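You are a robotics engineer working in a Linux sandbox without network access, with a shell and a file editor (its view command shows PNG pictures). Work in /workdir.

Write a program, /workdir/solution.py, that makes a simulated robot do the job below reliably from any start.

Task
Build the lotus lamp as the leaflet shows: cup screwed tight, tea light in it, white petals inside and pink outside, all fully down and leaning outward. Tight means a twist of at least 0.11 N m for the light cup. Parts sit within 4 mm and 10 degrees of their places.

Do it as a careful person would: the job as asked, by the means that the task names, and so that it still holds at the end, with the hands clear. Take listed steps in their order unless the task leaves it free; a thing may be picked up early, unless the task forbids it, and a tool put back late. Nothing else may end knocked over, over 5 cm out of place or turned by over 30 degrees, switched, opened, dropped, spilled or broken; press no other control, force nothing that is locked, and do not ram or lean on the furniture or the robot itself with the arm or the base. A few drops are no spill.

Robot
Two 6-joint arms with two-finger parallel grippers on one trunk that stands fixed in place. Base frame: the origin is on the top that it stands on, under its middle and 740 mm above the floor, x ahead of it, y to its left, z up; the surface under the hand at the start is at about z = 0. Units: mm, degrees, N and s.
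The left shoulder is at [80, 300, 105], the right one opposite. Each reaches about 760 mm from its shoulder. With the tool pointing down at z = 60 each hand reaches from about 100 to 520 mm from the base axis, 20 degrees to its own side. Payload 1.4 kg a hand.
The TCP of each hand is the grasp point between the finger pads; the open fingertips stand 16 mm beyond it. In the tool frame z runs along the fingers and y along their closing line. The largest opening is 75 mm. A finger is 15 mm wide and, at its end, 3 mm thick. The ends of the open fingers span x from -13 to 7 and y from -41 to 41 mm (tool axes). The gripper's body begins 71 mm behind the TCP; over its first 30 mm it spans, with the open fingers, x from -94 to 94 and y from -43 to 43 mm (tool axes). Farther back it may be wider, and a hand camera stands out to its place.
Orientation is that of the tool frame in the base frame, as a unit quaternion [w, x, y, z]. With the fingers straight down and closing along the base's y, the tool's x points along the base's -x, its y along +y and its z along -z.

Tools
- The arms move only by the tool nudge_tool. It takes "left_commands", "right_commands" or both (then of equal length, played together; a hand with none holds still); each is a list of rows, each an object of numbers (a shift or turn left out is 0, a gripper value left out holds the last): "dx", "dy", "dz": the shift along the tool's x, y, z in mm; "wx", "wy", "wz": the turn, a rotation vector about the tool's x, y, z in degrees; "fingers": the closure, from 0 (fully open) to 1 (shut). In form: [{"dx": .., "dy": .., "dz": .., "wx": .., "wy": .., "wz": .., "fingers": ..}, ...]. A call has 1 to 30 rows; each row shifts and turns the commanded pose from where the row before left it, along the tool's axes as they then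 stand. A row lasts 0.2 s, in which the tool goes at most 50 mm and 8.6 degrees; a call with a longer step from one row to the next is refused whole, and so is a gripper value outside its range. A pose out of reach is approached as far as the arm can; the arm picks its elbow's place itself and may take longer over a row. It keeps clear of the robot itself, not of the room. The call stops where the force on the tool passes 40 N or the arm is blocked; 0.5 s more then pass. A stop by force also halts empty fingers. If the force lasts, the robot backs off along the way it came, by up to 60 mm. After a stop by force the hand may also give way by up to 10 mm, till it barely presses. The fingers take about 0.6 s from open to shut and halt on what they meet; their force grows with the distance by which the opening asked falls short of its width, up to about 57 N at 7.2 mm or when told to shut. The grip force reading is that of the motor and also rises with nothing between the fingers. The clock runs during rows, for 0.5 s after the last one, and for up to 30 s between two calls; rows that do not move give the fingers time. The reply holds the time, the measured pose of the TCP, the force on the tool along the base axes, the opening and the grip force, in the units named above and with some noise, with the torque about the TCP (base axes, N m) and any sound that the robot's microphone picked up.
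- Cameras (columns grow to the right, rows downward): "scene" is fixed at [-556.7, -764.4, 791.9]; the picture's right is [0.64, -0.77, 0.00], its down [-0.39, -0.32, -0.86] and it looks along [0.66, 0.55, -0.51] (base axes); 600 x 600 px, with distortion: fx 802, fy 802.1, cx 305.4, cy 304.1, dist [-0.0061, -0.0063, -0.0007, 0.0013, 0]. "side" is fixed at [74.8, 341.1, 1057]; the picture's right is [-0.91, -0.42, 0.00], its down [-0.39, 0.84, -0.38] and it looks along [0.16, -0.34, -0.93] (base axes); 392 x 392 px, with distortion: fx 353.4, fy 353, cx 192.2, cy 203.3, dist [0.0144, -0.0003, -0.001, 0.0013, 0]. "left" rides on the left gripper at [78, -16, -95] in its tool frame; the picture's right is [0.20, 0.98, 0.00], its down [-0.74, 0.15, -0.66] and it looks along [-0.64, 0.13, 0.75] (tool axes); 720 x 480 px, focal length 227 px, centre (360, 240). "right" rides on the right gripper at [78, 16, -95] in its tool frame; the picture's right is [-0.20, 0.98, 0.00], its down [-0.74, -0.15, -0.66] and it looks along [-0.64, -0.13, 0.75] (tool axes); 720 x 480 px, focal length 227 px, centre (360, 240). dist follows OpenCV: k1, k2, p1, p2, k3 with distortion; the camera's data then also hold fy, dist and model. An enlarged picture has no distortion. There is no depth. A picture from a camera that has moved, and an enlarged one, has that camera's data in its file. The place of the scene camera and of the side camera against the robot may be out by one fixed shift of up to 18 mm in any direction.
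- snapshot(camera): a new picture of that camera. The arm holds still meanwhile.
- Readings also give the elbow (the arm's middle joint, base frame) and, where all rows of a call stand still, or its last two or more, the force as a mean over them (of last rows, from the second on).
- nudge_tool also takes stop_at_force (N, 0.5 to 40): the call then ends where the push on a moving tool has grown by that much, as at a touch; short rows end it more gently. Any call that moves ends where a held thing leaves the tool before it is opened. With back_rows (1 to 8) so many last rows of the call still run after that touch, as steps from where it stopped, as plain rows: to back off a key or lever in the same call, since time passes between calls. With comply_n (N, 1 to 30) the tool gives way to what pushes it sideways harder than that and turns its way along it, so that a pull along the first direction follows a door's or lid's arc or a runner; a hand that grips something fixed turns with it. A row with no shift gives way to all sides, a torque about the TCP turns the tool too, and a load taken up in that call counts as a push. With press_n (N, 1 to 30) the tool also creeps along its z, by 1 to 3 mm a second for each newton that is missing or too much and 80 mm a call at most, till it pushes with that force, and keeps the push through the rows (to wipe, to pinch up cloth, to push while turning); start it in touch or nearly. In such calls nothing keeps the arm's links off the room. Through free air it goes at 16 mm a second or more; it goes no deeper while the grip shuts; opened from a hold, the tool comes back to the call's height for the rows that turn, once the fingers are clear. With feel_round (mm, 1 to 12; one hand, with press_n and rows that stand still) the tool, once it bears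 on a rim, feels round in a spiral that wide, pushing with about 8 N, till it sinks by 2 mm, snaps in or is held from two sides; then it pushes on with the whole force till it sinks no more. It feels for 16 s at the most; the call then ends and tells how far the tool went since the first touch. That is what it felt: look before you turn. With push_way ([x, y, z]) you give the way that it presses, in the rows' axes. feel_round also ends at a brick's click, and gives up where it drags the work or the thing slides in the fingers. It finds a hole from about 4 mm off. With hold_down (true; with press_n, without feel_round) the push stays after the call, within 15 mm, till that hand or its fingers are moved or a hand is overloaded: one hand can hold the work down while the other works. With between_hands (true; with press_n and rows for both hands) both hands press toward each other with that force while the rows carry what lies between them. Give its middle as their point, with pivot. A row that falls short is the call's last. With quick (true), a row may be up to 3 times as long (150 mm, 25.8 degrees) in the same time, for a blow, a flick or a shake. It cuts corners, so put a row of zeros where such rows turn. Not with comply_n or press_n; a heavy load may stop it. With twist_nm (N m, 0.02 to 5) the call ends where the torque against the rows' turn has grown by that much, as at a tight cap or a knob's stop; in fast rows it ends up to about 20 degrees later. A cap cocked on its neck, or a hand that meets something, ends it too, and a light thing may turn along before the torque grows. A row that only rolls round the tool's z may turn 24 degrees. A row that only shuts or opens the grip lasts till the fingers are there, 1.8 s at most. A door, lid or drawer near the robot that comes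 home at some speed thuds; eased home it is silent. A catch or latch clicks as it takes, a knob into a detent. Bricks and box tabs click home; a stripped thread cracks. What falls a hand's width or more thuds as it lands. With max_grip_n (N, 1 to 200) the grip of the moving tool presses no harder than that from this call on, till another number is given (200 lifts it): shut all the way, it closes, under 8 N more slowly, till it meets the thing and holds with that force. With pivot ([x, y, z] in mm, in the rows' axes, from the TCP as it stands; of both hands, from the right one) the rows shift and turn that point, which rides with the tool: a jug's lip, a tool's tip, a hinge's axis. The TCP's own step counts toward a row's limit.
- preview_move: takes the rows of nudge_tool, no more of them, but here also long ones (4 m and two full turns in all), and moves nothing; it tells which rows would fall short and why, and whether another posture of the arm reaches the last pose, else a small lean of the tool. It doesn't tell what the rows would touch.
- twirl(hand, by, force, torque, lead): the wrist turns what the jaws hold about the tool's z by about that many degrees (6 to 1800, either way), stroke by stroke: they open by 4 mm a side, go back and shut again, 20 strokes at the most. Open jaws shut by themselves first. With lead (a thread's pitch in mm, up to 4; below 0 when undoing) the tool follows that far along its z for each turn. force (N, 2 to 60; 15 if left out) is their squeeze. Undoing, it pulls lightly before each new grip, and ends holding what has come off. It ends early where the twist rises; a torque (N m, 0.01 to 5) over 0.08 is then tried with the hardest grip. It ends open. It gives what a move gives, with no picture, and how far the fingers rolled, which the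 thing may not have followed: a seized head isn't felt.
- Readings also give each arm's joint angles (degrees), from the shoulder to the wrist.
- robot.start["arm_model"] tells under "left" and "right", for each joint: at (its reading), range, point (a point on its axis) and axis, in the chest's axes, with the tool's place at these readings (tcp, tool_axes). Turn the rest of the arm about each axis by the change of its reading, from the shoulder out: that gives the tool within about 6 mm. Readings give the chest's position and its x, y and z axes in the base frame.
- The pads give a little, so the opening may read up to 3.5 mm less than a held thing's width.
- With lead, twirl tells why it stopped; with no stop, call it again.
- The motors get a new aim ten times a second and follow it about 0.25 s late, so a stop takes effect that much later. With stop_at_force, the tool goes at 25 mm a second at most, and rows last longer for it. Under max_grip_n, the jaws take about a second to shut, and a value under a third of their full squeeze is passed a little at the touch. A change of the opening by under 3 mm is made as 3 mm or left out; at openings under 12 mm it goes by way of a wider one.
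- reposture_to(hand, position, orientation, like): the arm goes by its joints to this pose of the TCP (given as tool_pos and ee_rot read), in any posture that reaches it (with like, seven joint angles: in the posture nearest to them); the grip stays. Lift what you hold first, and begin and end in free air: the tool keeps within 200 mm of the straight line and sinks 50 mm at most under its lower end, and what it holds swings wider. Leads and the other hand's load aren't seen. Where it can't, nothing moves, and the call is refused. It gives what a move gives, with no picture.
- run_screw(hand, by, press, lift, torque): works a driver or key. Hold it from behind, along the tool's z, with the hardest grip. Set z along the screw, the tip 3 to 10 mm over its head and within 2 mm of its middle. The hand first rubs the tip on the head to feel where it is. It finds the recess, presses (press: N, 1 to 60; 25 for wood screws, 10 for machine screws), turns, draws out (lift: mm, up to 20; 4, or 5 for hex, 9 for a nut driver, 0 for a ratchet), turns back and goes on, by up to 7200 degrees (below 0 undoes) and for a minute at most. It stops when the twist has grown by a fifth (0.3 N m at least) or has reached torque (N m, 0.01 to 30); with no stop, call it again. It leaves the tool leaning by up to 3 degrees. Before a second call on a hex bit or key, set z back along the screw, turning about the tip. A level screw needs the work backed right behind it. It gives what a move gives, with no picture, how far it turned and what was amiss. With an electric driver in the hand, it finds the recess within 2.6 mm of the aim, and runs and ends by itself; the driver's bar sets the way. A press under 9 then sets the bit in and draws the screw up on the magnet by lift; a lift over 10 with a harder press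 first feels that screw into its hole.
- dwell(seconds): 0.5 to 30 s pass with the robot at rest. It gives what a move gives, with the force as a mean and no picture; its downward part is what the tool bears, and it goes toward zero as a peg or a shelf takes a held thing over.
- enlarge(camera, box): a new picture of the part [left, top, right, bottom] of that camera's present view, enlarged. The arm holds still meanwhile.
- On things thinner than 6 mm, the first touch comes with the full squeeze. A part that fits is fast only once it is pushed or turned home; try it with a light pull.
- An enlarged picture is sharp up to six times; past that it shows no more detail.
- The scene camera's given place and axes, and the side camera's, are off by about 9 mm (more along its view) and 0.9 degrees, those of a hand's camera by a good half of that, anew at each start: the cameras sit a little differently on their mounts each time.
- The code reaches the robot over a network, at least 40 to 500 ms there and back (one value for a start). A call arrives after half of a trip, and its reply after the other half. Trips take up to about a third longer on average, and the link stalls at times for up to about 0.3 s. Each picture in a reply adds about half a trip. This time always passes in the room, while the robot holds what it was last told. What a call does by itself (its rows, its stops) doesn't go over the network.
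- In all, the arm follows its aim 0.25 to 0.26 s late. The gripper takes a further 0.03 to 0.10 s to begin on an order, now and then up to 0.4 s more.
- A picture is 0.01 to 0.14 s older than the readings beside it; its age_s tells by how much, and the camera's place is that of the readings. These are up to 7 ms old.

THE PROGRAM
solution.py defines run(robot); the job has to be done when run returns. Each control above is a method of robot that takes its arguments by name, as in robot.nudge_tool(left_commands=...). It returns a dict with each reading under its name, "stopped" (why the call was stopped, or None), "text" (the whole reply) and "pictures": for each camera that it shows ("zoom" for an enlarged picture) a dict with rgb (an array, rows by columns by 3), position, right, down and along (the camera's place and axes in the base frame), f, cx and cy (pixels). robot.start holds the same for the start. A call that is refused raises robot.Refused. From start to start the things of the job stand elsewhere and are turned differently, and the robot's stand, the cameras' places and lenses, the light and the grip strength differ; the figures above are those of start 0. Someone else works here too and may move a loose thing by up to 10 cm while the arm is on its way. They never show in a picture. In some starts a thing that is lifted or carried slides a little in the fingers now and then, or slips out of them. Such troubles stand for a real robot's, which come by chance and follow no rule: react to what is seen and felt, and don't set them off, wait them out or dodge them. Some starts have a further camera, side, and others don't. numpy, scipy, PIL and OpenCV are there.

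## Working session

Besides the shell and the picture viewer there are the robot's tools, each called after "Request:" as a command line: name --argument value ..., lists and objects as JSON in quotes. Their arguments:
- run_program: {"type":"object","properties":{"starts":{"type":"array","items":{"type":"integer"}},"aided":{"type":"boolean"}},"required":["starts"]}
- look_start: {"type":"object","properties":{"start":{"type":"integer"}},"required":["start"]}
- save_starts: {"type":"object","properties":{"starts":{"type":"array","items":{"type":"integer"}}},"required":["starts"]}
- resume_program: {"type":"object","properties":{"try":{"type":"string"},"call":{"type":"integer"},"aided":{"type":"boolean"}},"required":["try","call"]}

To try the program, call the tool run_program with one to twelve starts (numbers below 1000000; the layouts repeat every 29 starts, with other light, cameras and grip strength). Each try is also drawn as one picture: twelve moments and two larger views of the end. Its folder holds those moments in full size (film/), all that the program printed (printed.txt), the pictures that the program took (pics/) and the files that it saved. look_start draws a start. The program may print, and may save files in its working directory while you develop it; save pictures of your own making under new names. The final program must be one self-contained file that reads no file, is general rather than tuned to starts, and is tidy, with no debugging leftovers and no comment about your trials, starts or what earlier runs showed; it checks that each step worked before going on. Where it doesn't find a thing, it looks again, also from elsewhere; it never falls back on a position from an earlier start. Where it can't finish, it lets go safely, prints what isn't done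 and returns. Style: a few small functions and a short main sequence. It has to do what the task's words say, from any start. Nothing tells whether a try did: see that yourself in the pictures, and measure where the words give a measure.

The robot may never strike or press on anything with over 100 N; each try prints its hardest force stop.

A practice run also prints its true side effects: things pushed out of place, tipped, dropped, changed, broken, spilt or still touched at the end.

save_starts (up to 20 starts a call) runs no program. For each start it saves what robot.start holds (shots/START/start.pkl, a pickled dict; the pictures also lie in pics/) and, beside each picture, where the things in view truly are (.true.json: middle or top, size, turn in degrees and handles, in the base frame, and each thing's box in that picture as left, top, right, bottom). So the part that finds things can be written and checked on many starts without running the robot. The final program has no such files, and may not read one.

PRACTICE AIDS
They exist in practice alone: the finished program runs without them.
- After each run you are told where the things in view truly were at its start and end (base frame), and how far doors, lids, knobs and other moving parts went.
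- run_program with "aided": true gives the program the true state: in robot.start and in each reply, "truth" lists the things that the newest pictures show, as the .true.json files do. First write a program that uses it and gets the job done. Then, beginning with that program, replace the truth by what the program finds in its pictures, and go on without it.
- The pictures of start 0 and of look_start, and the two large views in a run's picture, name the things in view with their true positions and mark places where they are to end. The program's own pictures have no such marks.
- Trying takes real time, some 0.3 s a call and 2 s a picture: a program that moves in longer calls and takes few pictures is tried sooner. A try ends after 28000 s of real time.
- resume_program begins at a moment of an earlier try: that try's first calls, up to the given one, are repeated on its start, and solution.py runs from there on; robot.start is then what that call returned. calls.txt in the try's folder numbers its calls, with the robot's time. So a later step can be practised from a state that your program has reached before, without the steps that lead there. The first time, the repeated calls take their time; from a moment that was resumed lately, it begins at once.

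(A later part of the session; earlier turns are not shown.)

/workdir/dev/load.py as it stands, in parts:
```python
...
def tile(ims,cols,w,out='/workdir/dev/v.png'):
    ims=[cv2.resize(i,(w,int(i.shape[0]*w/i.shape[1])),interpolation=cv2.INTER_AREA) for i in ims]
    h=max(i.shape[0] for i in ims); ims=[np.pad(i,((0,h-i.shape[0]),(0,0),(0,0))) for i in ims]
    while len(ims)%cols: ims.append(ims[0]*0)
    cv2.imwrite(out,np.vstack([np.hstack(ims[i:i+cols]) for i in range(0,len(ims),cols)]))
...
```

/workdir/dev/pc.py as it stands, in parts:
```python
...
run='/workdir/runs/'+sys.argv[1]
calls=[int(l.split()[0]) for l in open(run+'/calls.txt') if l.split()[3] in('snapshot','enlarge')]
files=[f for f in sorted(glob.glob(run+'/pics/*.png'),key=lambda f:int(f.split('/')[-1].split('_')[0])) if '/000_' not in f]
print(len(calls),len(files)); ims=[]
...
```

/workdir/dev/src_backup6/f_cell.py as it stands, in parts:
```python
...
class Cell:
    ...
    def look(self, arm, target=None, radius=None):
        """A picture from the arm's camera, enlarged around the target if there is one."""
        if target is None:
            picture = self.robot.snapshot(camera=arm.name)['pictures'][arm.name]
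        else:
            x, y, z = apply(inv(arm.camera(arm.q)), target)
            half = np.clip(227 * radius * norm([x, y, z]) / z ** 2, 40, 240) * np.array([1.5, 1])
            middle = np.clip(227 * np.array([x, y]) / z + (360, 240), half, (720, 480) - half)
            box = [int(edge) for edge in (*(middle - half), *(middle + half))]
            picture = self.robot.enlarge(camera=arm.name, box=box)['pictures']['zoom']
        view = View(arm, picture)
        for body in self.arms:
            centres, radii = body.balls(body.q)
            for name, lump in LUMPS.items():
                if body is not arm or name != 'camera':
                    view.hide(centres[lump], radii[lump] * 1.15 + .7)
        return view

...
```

Request:
run_program --starts '[148,149,150,151,152,153,154,155,156,157,158,159]' --aided true

```text
start 148: the program ran to its end; ended at 2214 s after 1147 calls; force stops 0; side effects: none; picture: runs/051_start148/film.png
truly, at the start (base frame, mm): lotus base middle [394.0, -111.0, 32.0], turned -86.0 degrees; lotus petal middle [559.0, 189.0, 4.0], turned -11.0 degrees; lotus petal middle [397.0, 286.0, 4.0], turned -70.0 degrees; lotus petal middle [135.0, 116.0, 4.0], turned -163.0 degrees; lotus petal middle [428.0, 167.0, 48.0], turned -90.0 degrees; lotus petal middle [497.0, 61.0, 4.0], turned -158.0 degrees; lotus petal middle [155.0, -426.0, 11.0], turned -2.0 degrees; lotus petal middle [157.0, -199.0, 11.0], turned -97.0 degrees; lotus petal middle [370.0, -448.0, 18.0], turned -51.0 degrees; lotus petal middle [212.0, -344.0, 4.0], turned 154.0 degrees; lotus petal middle [520.0, -409.0, 11.0], turned 86.0 degrees; battery tea light middle [243.0, -35.0, 23.0], turned 162.0 degrees; light cup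 middle [185.0, 49.0, 14.0], turned -24.0 degrees; petal rack middle [347.0, -325.0, 14.0], turned -90.0 degrees; petal rack middle [347.0, 125.0, 14.0], turned -90.0 degrees; tail feather middle [407.0, -557.0, 10.0], turned -2.0 degrees
truly, at the end (base frame, mm): lotus base middle [392.0, -116.0, 32.0], turned -86.0 degrees; lotus petal middle [326.0, -171.0, 62.0], turned 130.0 degrees; lotus petal middle [424.0, -196.0, 62.0], turned -158.0 degrees; lotus petal middle [414.0, -33.0, 62.0], turned -14.0 degrees; lotus petal middle [320.0, -70.0, 62.0], turned 58.0 degrees; lotus petal middle [478.0, -110.0, 62.0], turned -86.0 degrees; lotus petal middle [434.0, -142.0, 79.0], turned -122.0 degrees; lotus petal middle [380.0, -163.0, 80.0], turned 166.0 degrees; lotus petal middle [344.0, -119.0, 79.0], turned 94.0 degrees; lotus petal middle [429.0, -85.0, 80.0], turned -50.0 degrees; lotus petal middle [375.0, -71.0, 79.0], turned 22.0 degrees; battery tea light middle [393.0, -116.0, 92.0], turned -26.0 degrees; light cup middle [392.0, -116.0, 67.0], turned -108.0 degrees; tail feather middle [262.0, -558.0, 10.0], turned 0.0 degrees; tail feather middle [335.0, -557.0, 10.0], turned 1.0 degrees; long minute hand middle [179.0, 588.0, 5.0], turned -84.0 degrees
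Trouble: dropped cup
Trouble: dropped tea light
Trouble: no loose tea light is to be seen
Trouble: no loose tea light is to be seen
Trouble: no loose tea light is to be seen
Trouble: dropped white petal
Trouble: dropped pink petal
The lamp is built.

start 149: the program ran to its end; ended at 2304 s after 1177 calls; force stops 0; side effects: none; picture: runs/051_start149/film.png
truly, at the start (base frame, mm): lotus base middle [424.0, -90.0, 32.0], turned -86.0 degrees; lotus petal middle [140.0, 20.0, 4.0], turned -14.0 degrees; lotus petal middle [97.0, -109.0, 4.0], turned 95.0 degrees; lotus petal middle [329.0, 283.0, 4.0], turned -155.0 degrees; lotus petal middle [528.0, 225.0, 4.0], turned -95.0 degrees; lotus petal middle [428.0, 83.0, 48.0], turned -90.0 degrees; lotus petal middle [188.0, -379.0, 11.0], turned 165.0 degrees; lotus petal middle [494.0, -278.0, 11.0], turned -43.0 degrees; lotus petal middle [305.0, -469.0, 11.0], turned 159.0 degrees; lotus petal middle [268.0, -172.0, 11.0], turned -46.0 degrees; lotus petal middle [430.0, -274.0, 27.0], turned 95.0 degrees; battery tea light middle [271.0, -78.0, 23.0], turned 26.0 degrees; light cup middle [137.0, -244.0, 14.0], turned -86.0 degrees; petal rack middle [347.0, -325.0, 14.0], turned -90.0 degrees; petal rack middle [347.0, 125.0, 14.0], turned -90.0 degrees; tail feather middle [407.0, -557.0, 10.0], turned -2.0 degrees
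truly, at the end (base frame, mm): lotus base middle [424.0, -89.0, 32.0], turned -86.0 degrees; lotus petal middle [445.0, -6.0, 62.0], turned -14.0 degrees; lotus petal middle [358.0, -144.0, 62.0], turned 130.0 degrees; lotus petal middle [456.0, -169.0, 62.0], turned -158.0 degrees; lotus petal middle [510.0, -84.0, 62.0], turned -86.0 degrees; lotus petal middle [351.0, -44.0, 62.0], turned 58.0 degrees; lotus petal middle [407.0, -43.0, 79.0], turned 22.0 degrees; lotus petal middle [375.0, -92.0, 79.0], turned 94.0 degrees; lotus petal middle [461.0, -57.0, 79.0], turned -50.0 degrees; lotus petal middle [412.0, -136.0, 79.0], turned 166.0 degrees; lotus petal middle [465.0, -114.0, 80.0], turned -122.0 degrees; battery tea light middle [425.0, -89.0, 92.0], turned -4.0 degrees; light cup middle [424.0, -89.0, 67.0], turned 95.0 degrees; tail feather middle [262.0, -558.0, 10.0], turned 0.0 degrees; tail feather middle [335.0, -557.0, 10.0], turned 1.0 degrees; petal rack middle [347.0, -325.0, 14.0], turned -90.0 degrees
Trouble: dropped cup
Trouble: the white petal is not where it was
Trouble: dropped white petal
Trouble: dropped pink petal
Trouble: the pink petal cannot be seated as it is held
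The lamp is built.

start 150: the program ran to its end; ended at 1001 s after 484 calls; force stops 0; side effects: none; picture: runs/051_start150/film.png
truly, at the start (base frame, mm): lotus base middle [438.0, 223.0, 32.0], turned -180.0 degrees; lotus petal middle [120.0, 504.0, 4.0], turned -12.0 degrees; lotus petal middle [353.0, 622.0, 4.0], turned 48.0 degrees; lotus petal middle [260.0, 247.0, 4.0], turned -70.0 degrees; lotus petal middle [173.0, 365.0, 4.0], turned -42.0 degrees; lotus petal middle [500.0, 344.0, 4.0], turned -159.0 degrees; lotus petal middle [188.0, 73.0, 11.0], turned 37.0 degrees; lotus petal middle [509.0, -81.0, 11.0], turned 32.0 degrees; lotus petal middle [500.0, 69.0, 11.0], turned 45.0 degrees; lotus petal middle [367.0, 100.0, 11.0], turned 108.0 degrees; lotus petal middle [371.0, -209.0, 4.0], turned 180.0 degrees; battery tea light middle [194.0, -69.0, 23.0], turned -118.0 degrees; light cup middle [164.0, 197.0, 14.0], turned 24.0 degrees; tail feather middle [408.0, -258.0, 10.0], turned -4.0 degrees; tail feather middle [334.0, -258.0, 10.0], turned 2.0 degrees; tail feather middle [482.0, -257.0, 10.0], turned 2.0 degrees
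truly, at the end (base frame, mm): lotus base middle [438.0, 223.0, 32.0], turned -180.0 degrees; lotus petal middle [120.0, 504.0, 4.0], turned -12.0 degrees; lotus petal middle [353.0, 622.0, 4.0], turned 48.0 degrees; lotus petal middle [260.0, 247.0, 4.0], turned -70.0 degrees; lotus petal middle [173.0, 365.0, 4.0], turned -42.0 degrees; lotus petal middle [500.0, 344.0, 4.0], turned -159.0 degrees; lotus petal middle [188.0, 73.0, 11.0], turned 37.0 degrees; lotus petal middle [509.0, -81.0, 11.0], turned 32.0 degrees; lotus petal middle [559.0, -50.0, 11.0], turned -130.0 degrees; lotus petal middle [367.0, 100.0, 11.0], turned 108.0 degrees; lotus petal middle [371.0, -209.0, 4.0], turned 180.0 degrees; battery tea light middle [479.0, 54.0, 19.0], turned 167.0 degrees; light cup middle [438.0, 223.0, 67.0], turned 136.0 degrees; leaflet middle [646.0, 200.0, 133.0], turned -90.0 degrees; petal rack middle [347.0, 425.0, 14.0], turned -90.0 degrees; empty peacock plaque middle [364.0, -520.0, 20.0], turned -90.0 degrees
Trouble: dropped tea light
Trouble: the tea light is not where it was
Trouble: the tea light is not where it was
Trouble: the tea light is not where it was
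Trouble: the tea light is not where it was
Trouble: the tea light is not where it was

start 151: the program ran to its end; ended at 746 s after 340 calls; force stops 0; side effects: none; picture: runs/051_start151/film.png
truly, at the start (base frame, mm): lotus base middle [377.0, -5.0, 32.0], turned -2.0 degrees; lotus petal middle [308.0, 301.0, 48.0], turned -90.0 degrees; lotus petal middle [176.0, 261.0, 4.0], turned 147.0 degrees; lotus petal middle [308.0, 149.0, 48.0], turned -90.0 degrees; lotus petal middle [498.0, 168.0, 4.0], turned -59.0 degrees; lotus petal middle [436.0, 439.0, 4.0], turned 12.0 degrees; lotus petal middle [102.0, -153.0, 11.0], turned -177.0 degrees; lotus petal middle [109.0, -39.0, 11.0], turned -93.0 degrees; lotus petal middle [480.0, -163.0, 11.0], turned 163.0 degrees; lotus petal middle [503.0, -250.0, 11.0], turned -155.0 degrees; lotus petal middle [476.0, -342.0, 11.0], turned -154.0 degrees; battery tea light middle [193.0, -138.0, 23.0], turned 28.0 degrees; light cup middle [200.0, 42.0, 14.0], turned 81.0 degrees; petal rack middle [347.0, 225.0, 14.0], turned -90.0 degrees; petal rack middle [347.0, -225.0, 14.0], turned -90.0 degrees; tail feather middle [407.0, -457.0, 10.0], turned -2.0 degrees
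truly, at the end (base frame, mm): lotus base middle [376.0, -5.0, 32.0], turned -2.0 degrees; lotus petal middle [308.0, 301.0, 48.0], turned -90.0 degrees; lotus petal middle [176.0, 261.0, 4.0], turned 147.0 degrees; lotus petal middle [308.0, 149.0, 48.0], turned -90.0 degrees; lotus petal middle [498.0, 168.0, 4.0], turned -59.0 degrees; lotus petal middle [436.0, 439.0, 4.0], turned 12.0 degrees; lotus petal middle [102.0, -153.0, 11.0], turned -177.0 degrees; lotus petal middle [109.0, -39.0, 11.0], turned -93.0 degrees; lotus petal middle [480.0, -163.0, 11.0], turned 163.0 degrees; lotus petal middle [503.0, -250.0, 11.0], turned -155.0 degrees; lotus petal middle [476.0, -342.0, 11.0], turned -154.0 degrees; battery tea light middle [193.0, -138.0, 23.0], turned 28.0 degrees; light cup middle [346.0, 53.0, 55.0], turned -32.0 degrees; petal rack middle [347.0, -225.0, 14.0], turned -90.0 degrees; long minute hand middle [179.0, 688.0, 5.0], turned -84.0 degrees; leaflet middle [646.0, 0.0, 133.0], turned -90.0 degrees
Trouble: dropped cup
Trouble: the cup is not where it was
Trouble: the fingers missed the cup
Trouble: the fingers missed the cup
Trouble: the cup is not where it was
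Trouble: the fingers missed the cup

start 152: the program ran to its end; ended at 1732 s after 682 calls; force stops 0; side effects: none; picture: runs/051_start152/film.png
truly, at the start (base frame, mm): lotus base middle [410.0, 35.0, 32.0], turned 85.0 degrees; lotus petal middle [380.0, 466.0, 4.0], turned 103.0 degrees; lotus petal middle [184.0, 304.0, 4.0], turned -131.0 degrees; lotus petal middle [247.0, 182.0, 22.0], turned -91.0 degrees; lotus petal middle [402.0, 374.0, 24.0], turned 173.0 degrees; lotus petal middle [490.0, 181.0, 4.0], turned -103.0 degrees; lotus petal middle [297.0, -327.0, 11.0], turned 165.0 degrees; lotus petal middle [162.0, -204.0, 11.0], turned -62.0 degrees; lotus petal middle [188.0, -261.0, 11.0], turned -149.0 degrees; lotus petal middle [234.0, 92.0, 11.0], turned 37.0 degrees; lotus petal middle [479.0, -135.0, 11.0], turned -163.0 degrees; battery tea light middle [146.0, 33.0, 23.0], turned -90.0 degrees; light cup middle [233.0, -11.0, 14.0], turned 6.0 degrees; petal rack middle [347.0, 275.0, 14.0], turned -90.0 degrees; tail feather middle [407.0, -407.0, 10.0], turned -2.0 degrees; tail feather middle [335.0, -407.0, 10.0], turned 1.0 degrees
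truly, at the end (base frame, mm): lotus base middle [410.0, 39.0, 32.0], turned 80.0 degrees; lotus petal middle [380.0, 466.0, 4.0], turned 103.0 degrees; lotus petal middle [184.0, 304.0, 4.0], turned -131.0 degrees; lotus petal middle [247.0, 183.0, 21.0], turned -98.0 degrees; lotus petal middle [402.0, 374.0, 24.0], turned 173.0 degrees; lotus petal middle [490.0, 181.0, 4.0], turned -103.0 degrees; lotus petal middle [297.0, -327.0, 11.0], turned 165.0 degrees; lotus petal middle [162.0, -204.0, 11.0], turned -62.0 degrees; lotus petal middle [188.0, -261.0, 11.0], turned -149.0 degrees; lotus petal middle [95.0, 82.0, 4.0], turned -178.0 degrees; lotus petal middle [479.0, -135.0, 11.0], turned -163.0 degrees; battery tea light middle [220.0, 117.0, 15.0], turned -146.0 degrees; light cup middle [410.0, 39.0, 67.0], turned 34.0 degrees; petal rack middle [347.0, 275.0, 14.0], turned -90.0 degrees; leaflet middle [637.0, 23.0, 133.0], turned -93.0 degrees; tail feather middle [262.0, -408.0, 10.0], turned 0.0 degrees
Trouble: dropped cup
Trouble: the cup is not where it was
Trouble: the cup is not where it was
Trouble: the cup is not where it was
Trouble: the cup is not where it was
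Trouble: dropped tea light
Trouble: the tea light is not where it was
Trouble: the tea light is not where it was
Trouble: the tea light is not where it was
Trouble: the tea light is not where it was
Trouble: the tea light is not where it was

start 153: the program ran to its end; ended at 2805 s after 1336 calls; force stops 0; side effects: lo outer3 is still touched; picture: runs/051_start153/film.png
truly, at the start (base frame, mm): lotus base middle [378.0, 285.0, 32.0], turned -89.0 degrees; lotus petal middle [189.0, 578.0, 4.0], turned 144.0 degrees; lotus petal middle [429.0, 704.0, 4.0], turned 63.0 degrees; lotus petal middle [135.0, 468.0, 4.0], turned -124.0 degrees; lotus petal middle [551.0, 627.0, 4.0], turned 30.0 degrees; lotus petal middle [428.0, 442.0, 23.0], turned 3.0 degrees; lotus petal middle [363.0, -52.0, 11.0], turned -95.0 degrees; lotus petal middle [175.0, -55.0, 11.0], turned 1.0 degrees; lotus petal middle [535.0, -2.0, 11.0], turned -134.0 degrees; lotus petal middle [162.0, 25.0, 13.0], turned 14.0 degrees; lotus petal middle [145.0, 221.0, 11.0], turned 2.0 degrees; battery tea light middle [495.0, 151.0, 23.0], turned 86.0 degrees; light cup middle [182.0, 389.0, 14.0], turned 26.0 degrees; empty peacock plaque middle [364.0, -420.0, 20.0], turned -90.0 degrees; plaque jig middle [364.0, -420.0, 9.0], turned -90.0 degrees; tail feather middle [407.0, -157.0, 10.0], turned -2.0 degrees
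truly, at the end (base frame, mm): lotus base middle [378.0, 286.0, 32.0], turned -89.0 degrees; lotus petal middle [406.0, 204.0, 62.0], turned -161.0 degrees; lotus petal middle [152.0, -10.0, 17.0], turned -7.0 degrees; lotus petal middle [464.0, 287.0, 62.0], turned -89.0 degrees; lotus petal middle [404.0, 368.0, 93.0], turned -17.0 degrees; lotus petal middle [309.0, 234.0, 62.0], turned 127.0 degrees; lotus petal middle [416.0, 255.0, 80.0], turned -125.0 degrees; lotus petal middle [417.0, 315.0, 79.0], turned -53.0 degrees; lotus petal middle [364.0, 239.0, 79.0], turned 163.0 degrees; lotus petal middle [329.0, 285.0, 79.0], turned 91.0 degrees; lotus petal middle [361.0, 332.0, 79.0], turned 19.0 degrees; battery tea light middle [379.0, 286.0, 92.0], turned 95.0 degrees; light cup middle [378.0, 286.0, 67.0], turned 34.0 degrees; petal rack middle [347.0, 525.0, 14.0], turned -90.0 degrees; leaflet middle [646.0, 300.0, 133.0], turned -90.0 degrees; empty peacock plaque middle [364.0, -420.0, 20.0], turned -90.0 degrees
Trouble: the cup slipped out of the fingers
Trouble: dropped cup
Trouble: the cup is not where it was
Trouble: the cup is not where it was
Trouble: the fingers met something on their way to the cup
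Trouble: the cup cannot be seated as it is held
Trouble: dropped white petal
Trouble: dropped pink petal
Trouble: the pink petal has not stayed in its seat
Trouble: the fingers missed the pink petal

start 154: the program ran to its end; ended at 2010 s after 1018 calls; force stops 0; side effects: none; picture: runs/051_start154/film.png
truly, at the start (base frame, mm): lotus base middle [402.0, 88.0, 32.0], turned -84.0 degrees; lotus petal middle [303.0, 447.0, 19.0], turned 167.0 degrees; lotus petal middle [185.0, 481.0, 4.0], turned 66.0 degrees; lotus petal middle [250.0, 199.0, 5.0], turned 45.0 degrees; lotus petal middle [181.0, 335.0, 4.0], turned 110.0 degrees; lotus petal middle [565.0, 439.0, 4.0], turned -51.0 degrees; lotus petal middle [196.0, 107.0, 11.0], turned 88.0 degrees; lotus petal middle [177.0, -54.0, 15.0], turned 11.0 degrees; lotus petal middle [336.0, -265.0, 11.0], turned -80.0 degrees; lotus petal middle [162.0, -123.0, 11.0], turned -14.0 degrees; battery tea light middle [159.0, 244.0, 23.0], turned -110.0 degrees; light cup middle [484.0, 309.0, 14.0], turned 149.0 degrees; petal rack middle [347.0, 325.0, 14.0], turned -90.0 degrees; tail feather middle [407.0, -357.0, 10.0], turned -2.0 degrees; tail feather middle [335.0, -357.0, 10.0], turned 1.0 degrees; tail feather middle [482.0, -357.0, 10.0], turned 2.0 degrees
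truly, at the end (base frame, mm): lotus base middle [402.0, 90.0, 32.0], turned -88.0 degrees; lotus petal middle [488.0, 93.0, 62.0], turned -88.0 degrees; lotus petal middle [426.0, 172.0, 62.0], turned -16.0 degrees; lotus petal middle [330.0, 137.0, 62.0], turned 56.0 degrees; lotus petal middle [334.0, 37.0, 62.0], turned 128.0 degrees; lotus petal middle [432.0, 9.0, 62.0], turned -160.0 degrees; lotus petal middle [442.0, 62.0, 79.0], turned -124.0 degrees; lotus petal middle [440.0, 120.0, 79.0], turned -52.0 degrees; lotus petal middle [384.0, 135.0, 79.0], turned 20.0 degrees; lotus petal middle [353.0, 87.0, 79.0], turned 92.0 degrees; lotus petal middle [388.0, 43.0, 79.0], turned 164.0 degrees; battery tea light middle [402.0, 90.0, 92.0], turned -90.0 degrees; light cup middle [402.0, 90.0, 67.0], turned 117.0 degrees; tail feather middle [262.0, -358.0, 10.0], turned 0.0 degrees; tail feather middle [335.0, -357.0, 10.0], turned 1.0 degrees; empty peacock plaque middle [364.0, -620.0, 20.0], turned -90.0 degrees
Trouble: dropped tea light
Trouble: dropped white petal
Trouble: dropped white petal
Trouble: dropped pink petal
Trouble: the pink petal cannot be seated as it is held
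The lamp is built.

start 155: the program ran to its end; ended at 682 s after 352 calls; force stops 0; side effects: none; picture: runs/051_start155/film.png
truly, at the start (base frame, mm): lotus base middle [340.0, 26.0, 32.0], turned 0.0 degrees; lotus petal middle [258.0, 351.0, 48.0], turned -90.0 degrees; lotus petal middle [158.0, 382.0, 4.0], turned -25.0 degrees; lotus petal middle [374.0, 411.0, 4.0], turned -81.0 degrees; lotus petal middle [501.0, 414.0, 4.0], turned -41.0 degrees; lotus petal middle [378.0, 233.0, 48.0], turned -90.0 degrees; lotus petal middle [112.0, -22.0, 11.0], turned 169.0 degrees; lotus petal middle [452.0, -125.0, 11.0], turned 59.0 degrees; lotus petal middle [294.0, -264.0, 27.0], turned 13.0 degrees; lotus petal middle [139.0, 160.0, 11.0], turned 119.0 degrees; lotus petal middle [137.0, -142.0, 11.0], turned 93.0 degrees; battery tea light middle [104.0, 43.0, 23.0], turned 82.0 degrees; light cup middle [207.0, 74.0, 14.0], turned -102.0 degrees; petal rack middle [297.0, 275.0, 14.0], turned -90.0 degrees; tail feather middle [432.0, -407.0, 10.0], turned 2.0 degrees; tail feather middle [357.0, -407.0, 10.0], turned -2.0 degrees
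truly, at the end (base frame, mm): lotus base middle [341.0, 26.0, 32.0], turned 0.0 degrees; lotus petal middle [258.0, 351.0, 48.0], turned -90.0 degrees; lotus petal middle [158.0, 382.0, 4.0], turned -25.0 degrees; lotus petal middle [374.0, 411.0, 4.0], turned -81.0 degrees; lotus petal middle [501.0, 414.0, 4.0], turned -41.0 degrees; lotus petal middle [378.0, 233.0, 48.0], turned -90.0 degrees; lotus petal middle [112.0, -22.0, 11.0], turned 169.0 degrees; lotus petal middle [452.0, -125.0, 11.0], turned 59.0 degrees; lotus petal middle [294.0, -264.0, 27.0], turned 13.0 degrees; lotus petal middle [139.0, 160.0, 11.0], turned 119.0 degrees; lotus petal middle [137.0, -142.0, 11.0], turned 93.0 degrees; battery tea light middle [104.0, 43.0, 23.0], turned 82.0 degrees; light cup middle [323.0, -38.0, 55.0], turned -150.0 degrees; tail feather middle [212.0, -408.0, 10.0], turned 0.0 degrees; tail feather middle [285.0, -407.0, 10.0], turned 1.0 degrees; petal rack middle [297.0, 275.0, 14.0], turned -90.0 degrees
Trouble: dropped cup
Trouble: the fingers missed the cup
Trouble: the fingers missed the cup
Trouble: the cup is not where it was
Trouble: the fingers missed the cup
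Trouble: the fingers missed the cup

start 156: the program ran to its end; ended at 2726 s after 1186 calls; force stops 0; side effects: none; picture: runs/051_start156/film.png
truly, at the start (base frame, mm): lotus base middle [398.0, 67.0, 32.0], turned -88.0 degrees; lotus petal middle [336.0, 468.0, 4.0], turned 103.0 degrees; lotus petal middle [186.0, 184.0, 4.0], turned 77.0 degrees; lotus petal middle [568.0, 350.0, 4.0], turned -108.0 degrees; lotus petal middle [428.0, 317.0, 48.0], turned -90.0 degrees; lotus petal middle [193.0, 315.0, 4.0], turned -7.0 degrees; lotus petal middle [142.0, 44.0, 11.0], turned -117.0 degrees; lotus petal middle [483.0, -200.0, 11.0], turned -43.0 degrees; lotus petal middle [177.0, -144.0, 17.0], turned 177.0 degrees; lotus petal middle [465.0, -302.0, 11.0], turned 11.0 degrees; lotus petal middle [457.0, -57.0, 4.0], turned -160.0 degrees; battery tea light middle [188.0, -90.0, 23.0], turned 13.0 degrees; light cup middle [259.0, 70.0, 14.0], turned -43.0 degrees; petal rack middle [347.0, 275.0, 14.0], turned -90.0 degrees; tail feather middle [407.0, -407.0, 10.0], turned -2.0 degrees; tail feather middle [335.0, -407.0, 10.0], turned 1.0 degrees
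truly, at the end (base frame, mm): lotus base middle [403.0, 69.0, 32.0], turned -86.0 degrees; lotus petal middle [337.0, 14.0, 62.0], turned 130.0 degrees; lotus petal middle [331.0, 115.0, 62.0], turned 58.0 degrees; lotus petal middle [435.0, -11.0, 62.0], turned -158.0 degrees; lotus petal middle [425.0, 152.0, 62.0], turned -14.0 degrees; lotus petal middle [489.0, 74.0, 62.0], turned -86.0 degrees; lotus petal middle [444.0, 42.0, 79.0], turned -122.0 degrees; lotus petal middle [441.0, 100.0, 79.0], turned -50.0 degrees; lotus petal middle [391.0, 22.0, 79.0], turned 166.0 degrees; lotus petal middle [385.0, 114.0, 79.0], turned 22.0 degrees; lotus petal middle [355.0, 65.0, 79.0], turned 94.0 degrees; battery tea light middle [403.0, 68.0, 92.0], turned 20.0 degrees; light cup middle [403.0, 69.0, 67.0], turned -128.0 degrees; tail feather middle [262.0, -408.0, 10.0], turned 0.0 degrees; tail feather middle [335.0, -407.0, 10.0], turned 1.0 degrees; tail feather middle [407.0, -407.0, 10.0], turned -2.0 degrees
Trouble: dropped cup
Trouble: the cup is not where it was
Trouble: the cup is not where it was
Trouble: the cup is not where it was
Trouble: dropped tea light
Trouble: no loose tea light is to be seen
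Trouble: dropped white petal
Trouble: dropped pink petal
The lamp is built.

start 157: the program ran to its end; ended at 1814 s after 977 calls; force stops 0; side effects: none; picture: runs/051_start157/film.png
truly, at the start (base frame, mm): lotus base middle [403.0, 43.0, 32.0], turned 103.0 degrees; lotus petal middle [322.0, 435.0, 4.0], turned -122.0 degrees; lotus petal middle [184.0, 433.0, 4.0], turned 82.0 degrees; lotus petal middle [490.0, 225.0, 4.0], turned -26.0 degrees; lotus petal middle [151.0, 197.0, 4.0], turned 115.0 degrees; lotus petal middle [508.0, 352.0, 4.0], turned -157.0 degrees; lotus petal middle [248.0, 75.0, 11.0], turned -100.0 degrees; lotus petal middle [578.0, -256.0, 11.0], turned -18.0 degrees; lotus petal middle [387.0, -271.0, 27.0], turned -9.0 degrees; lotus petal middle [491.0, -123.0, 11.0], turned -34.0 degrees; lotus petal middle [139.0, -203.0, 11.0], turned 180.0 degrees; battery tea light middle [181.0, 74.0, 23.0], turned -91.0 degrees; light cup middle [196.0, -11.0, 14.0], turned 123.0 degrees; petal rack middle [347.0, 275.0, 14.0], turned -90.0 degrees; tail feather middle [407.0, -407.0, 10.0], turned -2.0 degrees; tail feather middle [335.0, -407.0, 10.0], turned 1.0 degrees
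truly, at the end (base frame, mm): lotus base middle [404.0, 46.0, 32.0], turned 99.0 degrees; lotus petal middle [391.0, -39.0, 62.0], turned 171.0 degrees; lotus petal middle [365.0, 123.0, 62.0], turned 27.0 degrees; lotus petal middle [464.0, 107.0, 62.0], turned -45.0 degrees; lotus petal middle [319.0, 33.0, 62.0], turned 99.0 degrees; lotus petal middle [481.0, 8.0, 62.0], turned -117.0 degrees; lotus petal middle [369.0, 12.0, 79.0], turned 135.0 degrees; lotus petal middle [412.0, 95.0, 79.0], turned -9.0 degrees; lotus petal middle [451.0, 54.0, 80.0], turned -81.0 degrees; lotus petal middle [426.0, 4.0, 80.0], turned -153.0 degrees; lotus petal middle [360.0, 68.0, 79.0], turned 63.0 degrees; battery tea light middle [404.0, 46.0, 92.0], turned -126.0 degrees; light cup middle [404.0, 46.0, 67.0], turned -132.0 degrees; tail feather middle [262.0, -408.0, 10.0], turned 0.0 degrees; tail feather middle [335.0, -407.0, 10.0], turned 1.0 degrees; tail feather middle [407.0, -407.0, 10.0], turned -2.0 degrees
Trouble: dropped cup
Trouble: the fingers missed the cup
Trouble: the cup is not where it was
Trouble: dropped white petal
Trouble: dropped pink petal
The lamp is built.

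start 158: the program ran to its end; ended at 883 s after 407 calls; force stops 0; side effects: none; picture: runs/051_start158/film.png
truly, at the start (base frame, mm): lotus base middle [432.0, 93.0, 32.0], turned 3.0 degrees; lotus petal middle [239.0, 464.0, 4.0], turned 156.0 degrees; lotus petal middle [151.0, 383.0, 4.0], turned 94.0 degrees; lotus petal middle [472.0, 324.0, 4.0], turned -18.0 degrees; lotus petal middle [526.0, 411.0, 4.0], turned -132.0 degrees; lotus petal middle [252.0, 149.0, 4.0], turned 123.0 degrees; lotus petal middle [259.0, 55.0, 11.0], turned 37.0 degrees; lotus petal middle [279.0, -256.0, 11.0], turned 73.0 degrees; lotus petal middle [346.0, -247.0, 23.0], turned 5.0 degrees; lotus petal middle [137.0, -194.0, 11.0], turned 68.0 degrees; lotus petal middle [152.0, -87.0, 11.0], turned -47.0 degrees; battery tea light middle [181.0, 294.0, 23.0], turned -13.0 degrees; light cup middle [118.0, 53.0, 14.0], turned -43.0 degrees; petal rack middle [347.0, 325.0, 14.0], turned -90.0 degrees; tail feather middle [407.0, -357.0, 10.0], turned -2.0 degrees; tail feather middle [335.0, -357.0, 10.0], turned 1.0 degrees
truly, at the end (base frame, mm): lotus base middle [431.0, 91.0, 32.0], turned -3.0 degrees; lotus petal middle [239.0, 464.0, 4.0], turned 156.0 degrees; lotus petal middle [151.0, 383.0, 4.0], turned 94.0 degrees; lotus petal middle [472.0, 324.0, 4.0], turned -18.0 degrees; lotus petal middle [526.0, 411.0, 4.0], turned -132.0 degrees; lotus petal middle [252.0, 149.0, 4.0], turned 123.0 degrees; lotus petal middle [259.0, 55.0, 11.0], turned 37.0 degrees; lotus petal middle [279.0, -256.0, 11.0], turned 73.0 degrees; lotus petal middle [346.0, -247.0, 23.0], turned 5.0 degrees; lotus petal middle [137.0, -194.0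, 11.0], turned 68.0 degrees; lotus petal middle [152.0, -87.0, 11.0], turned -47.0 degrees; battery tea light middle [521.0, 14.0, 19.0], turned -90.0 degrees; light cup middle [431.0, 91.0, 67.0], turned 77.0 degrees; leaflet middle [646.0, 100.0, 133.0], turned -90.0 degrees; tail feather middle [262.0, -358.0, 10.0], turned 0.0 degrees; tail feather middle [335.0, -357.0, 10.0], turned 1.0 degrees
Trouble: dropped tea light
Trouble: no loose tea light is to be seen
Trouble: no loose tea light is to be seen
Trouble: no loose tea light is to be seen
Trouble: no loose tea light is to be seen
Trouble: no loose tea light is to be seen

start 159: the program ran to its end; ended at 719 s after 352 calls; force stops 0; side effects: none; picture: runs/051_start159/film.png
truly, at the start (base frame, mm): lotus base middle [396.0, 13.0, 32.0], turned -97.0 degrees; lotus petal middle [295.0, 336.0, 21.0], turned -151.0 degrees; lotus petal middle [81.0, 113.0, 4.0], turned 68.0 degrees; lotus petal middle [493.0, 179.0, 4.0], turned -102.0 degrees; lotus petal middle [521.0, 256.0, 4.0], turned -148.0 degrees; lotus petal middle [394.0, 375.0, 4.0], turned 1.0 degrees; lotus petal middle [377.0, -146.0, 27.0], turned 177.0 degrees; lotus petal middle [170.0, -228.0, 11.0], turned 160.0 degrees; lotus petal middle [505.0, -139.0, 11.0], turned 35.0 degrees; lotus petal middle [189.0, -355.0, 11.0], turned -160.0 degrees; lotus petal middle [192.0, 104.0, 11.0], turned 17.0 degrees; battery tea light middle [253.0, -84.0, 23.0], turned -72.0 degrees; light cup middle [145.0, -133.0, 14.0], turned -179.0 degrees; petal rack middle [351.0, -239.0, 14.0], turned -89.0 degrees; petal rack middle [347.0, 225.0, 14.0], turned -90.0 degrees; tail feather middle [407.0, -457.0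, 10.0], turned -2.0 degrees
truly, at the end (base frame, mm): lotus base middle [396.0, 13.0, 32.0], turned -97.0 degrees; lotus petal middle [295.0, 336.0, 21.0], turned -151.0 degrees; lotus petal middle [81.0, 113.0, 4.0], turned 68.0 degrees; lotus petal middle [493.0, 179.0, 4.0], turned -102.0 degrees; lotus petal middle [521.0, 256.0, 4.0], turned -148.0 degrees; lotus petal middle [394.0, 375.0, 4.0], turned 1.0 degrees; lotus petal middle [377.0, -146.0, 27.0], turned 177.0 degrees; lotus petal middle [170.0, -228.0, 11.0], turned 160.0 degrees; lotus petal middle [505.0, -139.0, 11.0], turned 35.0 degrees; lotus petal middle [189.0, -355.0, 11.0], turned -160.0 degrees; lotus petal middle [192.0, 104.0, 11.0], turned 17.0 degrees; battery tea light middle [253.0, -84.0, 23.0], turned -72.0 degrees; light cup middle [435.0, -31.0, 64.0], turned -148.0 degrees; tail feather middle [262.0, -458.0, 10.0], turned 0.0 degrees; tail feather middle [335.0, -457.0, 10.0], turned 1.0 degrees; petal rack middle [347.0, 225.0, 14.0], turned -90.0 degrees
Trouble: dropped cup
Trouble: the cup is not where it was
Trouble: the fingers missed the cup
Trouble: the fingers missed the cup
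Trouble: the fingers missed the cup
Trouble: the fingers missed the cup
```

```bash
cd /workdir/runs; for s in 150 152 158 148 156; do echo == $s; grep -A200 "DROP ('t'" 051_start$s/notes.txt | grep -v "shown\|clear_hands\|build\|inspect\|filled\|survey$" | sed "s/'pink petal@[^']*', //g; s/'white petal@[^']*'/w/g" | cut -c1-190 | head -24; done
```

```text
== 150
#193 t415 DROP ('t', 1) 25 [ -1. -24. 103.]
#194 t417 !!!! seat dropped tea light ['seat:226', 'sight_load:17']
#207 t438   best_fit pink petal [199, 201, 203, 205, 207] share 0.13 n 68 moved 22.3/176
#240 t484   base [445. 220.  18.] ['tea light@[487, 64, 28]', w, w, w, w, w]
#240 t484 fit_part tea light
#240 t484 remeasure left tea light@[487, 64, 28]
#245 t520   best_fit tea light [243, 245] share 0.38 n 50 moved 2.1/0
#249 t527   best_fit tea light [243, 245, 247, 249] share 0.34 n 90 moved 1.4/0
#249 t527 !!!! remeasure the tea light is not where it was ['remeasure:80', 'measure:56']
#262 t550   best_fit pink petal [254, 256, 258, 260, 262] share 0.09 n 45 moved 14.9/179
#295 t599   base [445. 221.  19.] ['tea light@[485, 61, 29]', w, w, w, w, w]
#295 t599 fit_part tea light
#295 t599 remeasure left tea light@[485, 61, 29]
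#300 t630   best_fit tea light [298, 300] share 0.28 n 38 moved 6.1/0
#304 t638   best_fit tea light [298, 300, 302, 304] share 0.23 n 70 moved 5.5/0
#304 t638 !!!! remeasure the tea light is not where it was ['remeasure:80', 'measure:56']
#317 t657   best_fit pink petal [309, 311, 313, 315, 317] share 0.20 n 95 moved 29.2/170
#351 t708   base [445. 221.  18.] ['tea light@[486, 63, 30]', w, w, w, w, w]
#351 t708 fit_part tea light
#351 t708 remeasure left tea light@[486, 63, 30]
#356 t740   best_fit tea light [354, 356] share 0.30 n 42 moved 5.1/0
#360 t750   best_fit tea light [354, 356, 358, 360] share 0.36 n 105 moved 4.8/0
#360 t750 !!!! remeasure the tea light is not where it was ['remeasure:80', 'measure:56']
#373 t775   best_fit white petal [365, 367, 369, 371, 373] share 0.08 n 35 moved 14.9/177
== 152
#416 t1101 DROP ('t', 1) 10 [  5.   4. 111.]
#417 t1102 !!!! seat dropped tea light ['seat:226', 'sight_load:17']
#460 t1183   base [418.  40. -10.] ['tea light@[234, 113, 31]', w, w, w, w, w]
#460 t1183 fit_part tea light
#460 t1183 remeasure left tea light@[234, 113, 31]
#465 t1211   best_fit tea light [463, 465] share 0.53 n 58 moved 2.7/0
#469 t1220   best_fit tea light [463, 465, 467, 469] share 0.43 n 113 moved 7.1/0
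#469 t1220 !!!! remeasure the tea light is not where it was ['remeasure:80', 'measure:56']
#511 t1301   base [420.  40. -10.] ['tea light@[234, 114, 34]', w, w, w, w, w]
#511 t1301 fit_part tea light
#511 t1301 remeasure left tea light@[234, 114, 34]
#516 t1334   best_fit tea light [514, 516] share 0.24 n 35 moved 2.7/0
#520 t1342   best_fit tea light [514, 516, 518, 520] share 0.24 n 78 moved 9.0/0
#520 t1342 !!!! remeasure the tea light is not where it was ['remeasure:80', 'measure:56']
#562 t1416   base [420.  40. -10.] ['tea light@[233, 114, 34]', w, w, w, w, w]
#562 t1416 fit_part tea light
#562 t1416 remeasure left tea light@[233, 114, 34]
#567 t1449   best_fit tea light [565, 567] share 0.28 n 38 moved 4.4/0
#571 t1457   best_fit tea light [565, 567, 569, 571] share 0.29 n 87 moved 6.0/0
#571 t1457 !!!! remeasure the tea light is not where it was ['remeasure:80', 'measure:56']
#613 t1537   base [417.  42. -10.] ['tea light@[234, 113, 33]', w, w, w, w, w]
#613 t1537 fit_part tea light
#613 t1537 remeasure left tea light@[234, 113, 33]
#618 t1571   best_fit tea light [616, 618] share 0.44 n 57 moved 6.1/0
== 158
#185 t422 DROP ('t', 1) 25 [ 23.  -0. 118.]
#186 t423 !!!! seat dropped tea light ['seat:226', 'sight_load:17']
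#228 t492   base [426.  91. -21.] [w, w, w, w, w]
#228 t492 fit_part tea light
#228 t492 !!!! fit_part no loose tea light is to be seen ['fit_part:245', 'fetch:119']
#271 t581   base [427.  91. -22.] [w, w, w, w, w]
#271 t581 fit_part tea light
#271 t581 !!!! fit_part no loose tea light is to be seen ['fit_part:245', 'fetch:119']
#313 t661   base [428.  91. -22.] [w, w, w, w, w]
#313 t661 fit_part tea light
#313 t661 !!!! fit_part no loose tea light is to be seen ['fit_part:245', 'fetch:119']
#355 t744   base [427.  90. -22.] [w, w, w, w, w]
#355 t744 fit_part tea light
#355 t744 !!!! fit_part no loose tea light is to be seen ['fit_part:245', 'fetch:119']
#398 t843   base [427.  90. -22.] [w, w, w, w, w]
#398 t843 fit_part tea light
#398 t843 !!!! fit_part no loose tea light is to be seen ['fit_part:245', 'fetch:119']
#407 t882 gave up
== 148
#228 t488 DROP ('t', 1) 10 [  6.  -9. 115.]
#229 t489 !!!! seat dropped tea light ['seat:226', 'sight_load:17']
#242 t509   best_fit tea light [234, 236, 238, 240, 242] share 0.67 n 240 moved 15.4/1
#276 t564   base [ 391. -117.  -33.] [w, w, w, w, w]
#276 t564 fit_part tea light
#276 t564 !!!! fit_part no loose tea light is to be seen ['fit_part:245', 'fetch:119']
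#289 t601   best_fit tea light [281, 283, 285, 287, 289] share 0.85 n 363 moved 9.7/37
#293 t606   best_fit white petal [281, 283, 285, 291, 293] share 0.10 n 38 moved 11.6/177
#328 t661   base [ 390. -115.  -32.] [w, w, w, w, w]
#328 t661 fit_part tea light
#328 t661 !!!! fit_part no loose tea light is to be seen ['fit_part:245', 'fetch:119']
#341 t700   best_fit tea light [333, 335, 337, 339, 341] share 0.88 n 389 moved 9.8/38
#375 t748   base [ 389. -115.  -32.] [w, w, w, w, w]
#375 t748 fit_part tea light
#375 t748 !!!! fit_part no loose tea light is to be seen ['fit_part:245', 'fetch:119']
#388 t788   best_fit tea light [380, 382, 384, 386, 388] share 0.88 n 389 moved 9.7/38
#422 t838   base [ 391. -117.  -33.] ['tea light@[392, -108, 103]', w, w, w, w, w]
#422 t838 fit_part tea light
#422 t838 remeasure right tea light@[392, -108, 103]
#427 t866   best_fit tea light [425, 427] share 0.85 n 145 moved 3.1/6
#427 t866 seize right tea light wall
#435 t879   width 37.0 of 38.0 slid [-0.8  0.  -0.6  0.  -0.2 -0. ]
#436 t880 seat right 0
#439 t887 sight_load right
== 156
#375 t950 DROP ('t', 1) 10 [  3.   9. 100.]
#376 t951 !!!! seat dropped tea light ['seat:226', 'sight_load:17']
#389 t978   best_fit tea light [381, 383, 385, 387, 389] share 0.57 n 220 moved 17.0/148
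#422 t1038   base [406.  71. -34.] [w, w, w, w, w]
#422 t1038 fit_part tea light
#422 t1038 !!!! fit_part no loose tea light is to be seen ['fit_part:245', 'fetch:119']
#435 t1088   best_fit tea light [427, 429, 431, 433, 435] share 0.36 n 142 moved 12.0/24
#469 t1151   base [407.  70. -34.] ['tea light@[405, 63, 99]', w, w, w, w, w]
#469 t1151 fit_part tea light
#469 t1151 remeasure left tea light@[405, 63, 99]
#474 t1183   best_fit tea light [472, 474] share 0.86 n 159 moved 1.5/6
#474 t1183 seize left tea light wall
#482 t1204   width 40.0 of 38.0 slid [-1.7 -0.  -3.7 -0.   0.1  0. ]
#483 t1206 seat left 0
#486 t1213 sight_load left
#491 t1224   best_fit tea light [487, 489, 491] share 0.58 n 88 moved 4.3/4
#491 t1224   seen [-2.5 -2.3 21.6  3.7 -1.  42.9] believed [-6.6 -3.6 20.3  0.1  0.5 42.9] true centre - seen [-0.3 -1.5 -1.5] tilt 10
#497 t1238   sink True (-0.8 1.0 12.8) (-0.3 0.7 9.5) (1.4 -0.4 13.4) (-0.3 0.2 11.0) |(-0.9 0.2 3.2)F1 |(-0.5 -1.0 -1.2)F6
#501 t1241 fit_part white petal
#501 t1241 remeasure right white petal@[150, 47, 9]
#506 t1259   best_fit white petal [504, 506] share 0.90 n 210 moved 2.8/3
#506 t1259 seize right white petal tab
#513 t1270   width 17.1 of 18.0 slid [-0.8  0.   1.5 -0.   0.1  0. ]
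#514 t1272 hand_over right blade
```

```bash
cd /workdir/dev; cat ov.py; cat sn.py; cat sv.py
```

```text
import sys,glob; sys.path.insert(0,'/workdir/dev')
from load import *
run=glob.glob('/workdir/runs/'+sys.argv[1]+'*')[0]
fs=sorted(glob.glob(run+'/o*.jpg'))
if len(sys.argv)>2 and sys.argv[2]!='all':
    a,b=map(int,sys.argv[2].split('-')); fs=[f for f in fs if a<=int(f.split('/')[-1][1:4])<=b]
cols=int(sys.argv[3]) if len(sys.argv)>3 else 3
ims=[cv2.imread(f) for f in fs]
for i,f in zip(ims,fs): cv2.putText(i,f.split('/')[-1][1:-4],(8,40),0,1.2,(255,255,0),2)
tile(ims,cols,1500//cols); print(len(fs))
import sys,re
for f in sys.argv[1:]:
    print('=====',f)
    L=open(f).read().split('\n'); bf=''
    for l in L:
        m=re.match(r'#(\d+) t(\d+) (.*)',l)
        if not m: continue
        n,t,r=m.groups()
        if r.startswith('sight_load'): kind=''; continue
        if 'best_fit' in r: bf=re.sub(r'.*share','sh',r); continue
        if 'base [' in r: continue
        r=re.sub(r'\s+',' ',r).replace('[ ','[').replace(' ]',']')
        if r.startswith(' seen'):
            v=[np_ for np_ in re.findall(r'\[([^\]]*)\]',r)]
            print(n,kind,'S',v[0],'| B',' '.join(v[1].split()[:3]),'| T-S',v[2] if len(v)>2 else '',bf.split(' moved')[0])
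        else: print(n,'t'+t,r[:190])
# survey data
import sys; sys.path.insert(0,'/workdir/dev')
from aid import *
RUNS={s:f'/workdir/runs/040_start{s}' for s in (2,3,4,7,9,10,14,17,21,23)}; RUNS[8]='/workdir/runs/039_start8'
def data(s):
    d,n,known,X=pickle.load(open(f'/workdir/dev/ck/{s}_survey.pkl','rb'))
    V=list(replay(RUNS[s],range(X['first']+1,999)))
    th={}
    for v in V:
        for t in v.truth or []: th[(t['name'],tuple(t['centre']))]=t
    for t in layout(s): th.setdefault((t['name'],tuple(t['centre'])),t)
    T=list(th.values()); G=frame_map(X['base'],T)
    return V,X['base'],T,G,d
```

```bash
cd /workdir/dev; cat > mo.py <<'E'
# overlays or raw pictures by run:call
from load import *
import glob
ims=[]
for a in sys.argv[2:]:
    r,cs=a.split(':'); run=glob.glob('/workdir/runs/*'+r)[-1] if '_' not in r else '/workdir/runs/'+r
    run=sorted(glob.glob('/workdir/runs/*start'+r))[-1] if '_' not in r else run
    calls=[int(l.split()[0]) for l in open(run+'/calls.txt') if l.split()[3] in('snapshot','enlarge')]
    files=[f for f in sorted(glob.glob(run+'/pics/*.png'),key=lambda f:int(f.split('/')[-1].split('_')[0])) if '/000_' not in f]
    for c in cs.split(','):
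        raw=c.endswith('r'); c=int(c.rstrip('r')); f=f'{run}/o{c:03d}.jpg'
        im=cv2.imread(f if not raw and glob.glob(f) else files[calls.index(c)]); cv2.putText(im,f'{r}:{c}',(5,40),0,1.2,(0,255,255),2); ims.append(im)
tile(ims,int(sys.argv[1]),1600//int(sys.argv[1]))
E
python3 mo.py 4 150:243,245,247,249 152:463,465,467,469; cp v.png m0.png; cd ../runs; for s in 151 155 159; do echo == $s; grep -A200 "DROP ('c'" 051_start$s/notes.txt | grep -v "shown\|clear_hands\|build\|inspect\|filled\|survey$" | sed "s/'pink petal@[^']*', //g; s/'white petal@[^']*'/w/g" | cut -c1-190 | head -22; done
```

```text
== 151
#90 t198 DROP ('c', 1) 8 [-9. -3. 85.]
#91 t199 !!!! seat dropped cup ['seat:226', 'sight_load:17']
#128 t261   base [366.  -4. -20.] ['tea light@[180, -138, 24]', w, w, w, w, w, 'cup@[372, -19, 72]']
#128 t261 fit_part cup
#128 t261 remeasure left cup@[372, -19, 72]
#133 t294   best_fit cup [131, 133] share 0.49 n 28 moved 9.8/175
#137 t301   best_fit cup [131, 133, 135, 137] share 0.42 n 63 moved 9.4/178
#137 t301 !!!! remeasure the cup is not where it was ['remeasure:80', 'measure:56']
#175 t368   base [365.  -4. -20.] ['tea light@[180, -137, 24]', w, w, w, w, w, 'cup@[372, 1, 72]']
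#175 t368 fit_part cup
#175 t368 remeasure right cup@[372, 1, 72]
#179 t395   best_fit cup [177, 179] share 0.73 n 40 moved 5.3/158
#179 t395 seize right cup wall
#186 t408 !!!! seize the fingers missed the cup ['seize:86']
#226 t474   base [366.  -4. -20.] ['tea light@[181, -137, 24]', w, w, w, w, w, 'cup@[360, -8, 72]']
#226 t474 fit_part cup
#226 t474 remeasure right cup@[360, -8, 72]
#231 t505   best_fit cup [228, 231] share 0.74 n 39 moved 4.4/168
#231 t505 seize right cup wall
#239 t524 !!!! seize the fingers missed the cup ['seize:86']
#279 t593   base [364.  -3. -20.] ['tea light@[180, -138, 24]', w, w, w, w, w, 'cup@[374, -3, 72]']
#279 t593 fit_part cup
== 155
#90 t180 DROP ('c', 1) 8 [ -8.   6. 103.]
#91 t180 !!!! seat dropped cup ['seat:226', 'sight_load:17']
#127 t233   base [351.  27. -18.] ['tea light@[115, 43, 25]', w, w, w, w, w, 'cup@[346, 22, 72]']
#127 t233 fit_part cup
#127 t233 remeasure right cup@[346, 22, 72]
#131 t261   best_fit cup [129, 131] share 0.78 n 25 moved 7.9/158
#135 t268   best_fit cup [129, 131, 133, 135] share 0.65 n 60 moved 11.5/163
#135 t268 seize right cup wall
#141 t281 !!!! seize the fingers missed the cup ['seize:86']
#180 t337   base [352.  25. -18.] ['tea light@[115, 43, 25]', w, w, w, w, w, 'cup@[369, 23, 72]']
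#180 t337 fit_part cup
#180 t337 remeasure left cup@[369, 23, 72]
#185 t366   best_fit cup [183, 185] share 0.61 n 30 moved 4.9/169
#189 t372   best_fit cup [183, 185, 187, 189] share 0.57 n 56 moved 16.0/176
#189 t372 seize left cup wall
#197 t389 !!!! seize the fingers missed the cup ['seize:86']
#235 t438   base [351.  26. -18.] ['tea light@[115, 43, 25]', w, w, w, w, w, 'cup@[367, 29, 72]']
#235 t438 fit_part cup
#235 t438 remeasure left cup@[367, 29, 72]
#240 t468   best_fit cup [238, 240] share 0.45 n 29 moved 7.7/174
#244 t474   best_fit cup [238, 240, 242, 244] share 0.33 n 54 moved 8.3/179
#244 t474 !!!! remeasure the cup is not where it was ['remeasure:80', 'measure:56']
== 159
#89 t185 DROP ('c', 1) 8 [-1. -8. 95.]
#90 t186 !!!! seat dropped cup ['seat:226', 'sight_load:17']
#127 t243   base [399.  12.  29.] ['tea light@[255, -84, 24]', w, w, w, w, w, 'cup@[411, 22, 72]']
#127 t243 fit_part cup
#127 t243 remeasure left cup@[411, 22, 72]
#132 t274   best_fit cup [130, 132] share 0.50 n 42 moved 6.2/167
#136 t280   best_fit cup [130, 132, 134, 136] share 0.47 n 59 moved 4.0/177
#136 t280 !!!! remeasure the cup is not where it was ['remeasure:80', 'measure:56']
#172 t332   base [400.  12.  29.] ['tea light@[256, -84, 24]', w, w, w, w, w, 'cup@[406, 14, 72]']
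#172 t332 fit_part cup
#172 t332 remeasure left cup@[406, 14, 72]
#177 t366   best_fit cup [175, 177] share 0.71 n 27 moved 6.3/179
#181 t375   best_fit cup [175, 177, 179, 181] share 0.60 n 44 moved 4.7/170
#181 t375 seize left cup wall
#189 t393 !!!! seize the fingers missed the cup ['seize:86']
#227 t449   base [400.  12.  29.] ['tea light@[256, -83, 24]', w, w, w, w, w, 'cup@[398, 11, 72]']
#227 t449 fit_part cup
#227 t449 remeasure left cup@[398, 11, 72]
#232 t485   best_fit cup [230, 232] share 0.55 n 29 moved 4.7/178
#236 t496   best_fit cup [230, 232, 234, 236] share 0.58 n 64 moved 15.0/158
#236 t496 seize left cup wall
#244 t510 !!!! seize the fingers missed the cup ['seize:86']
```

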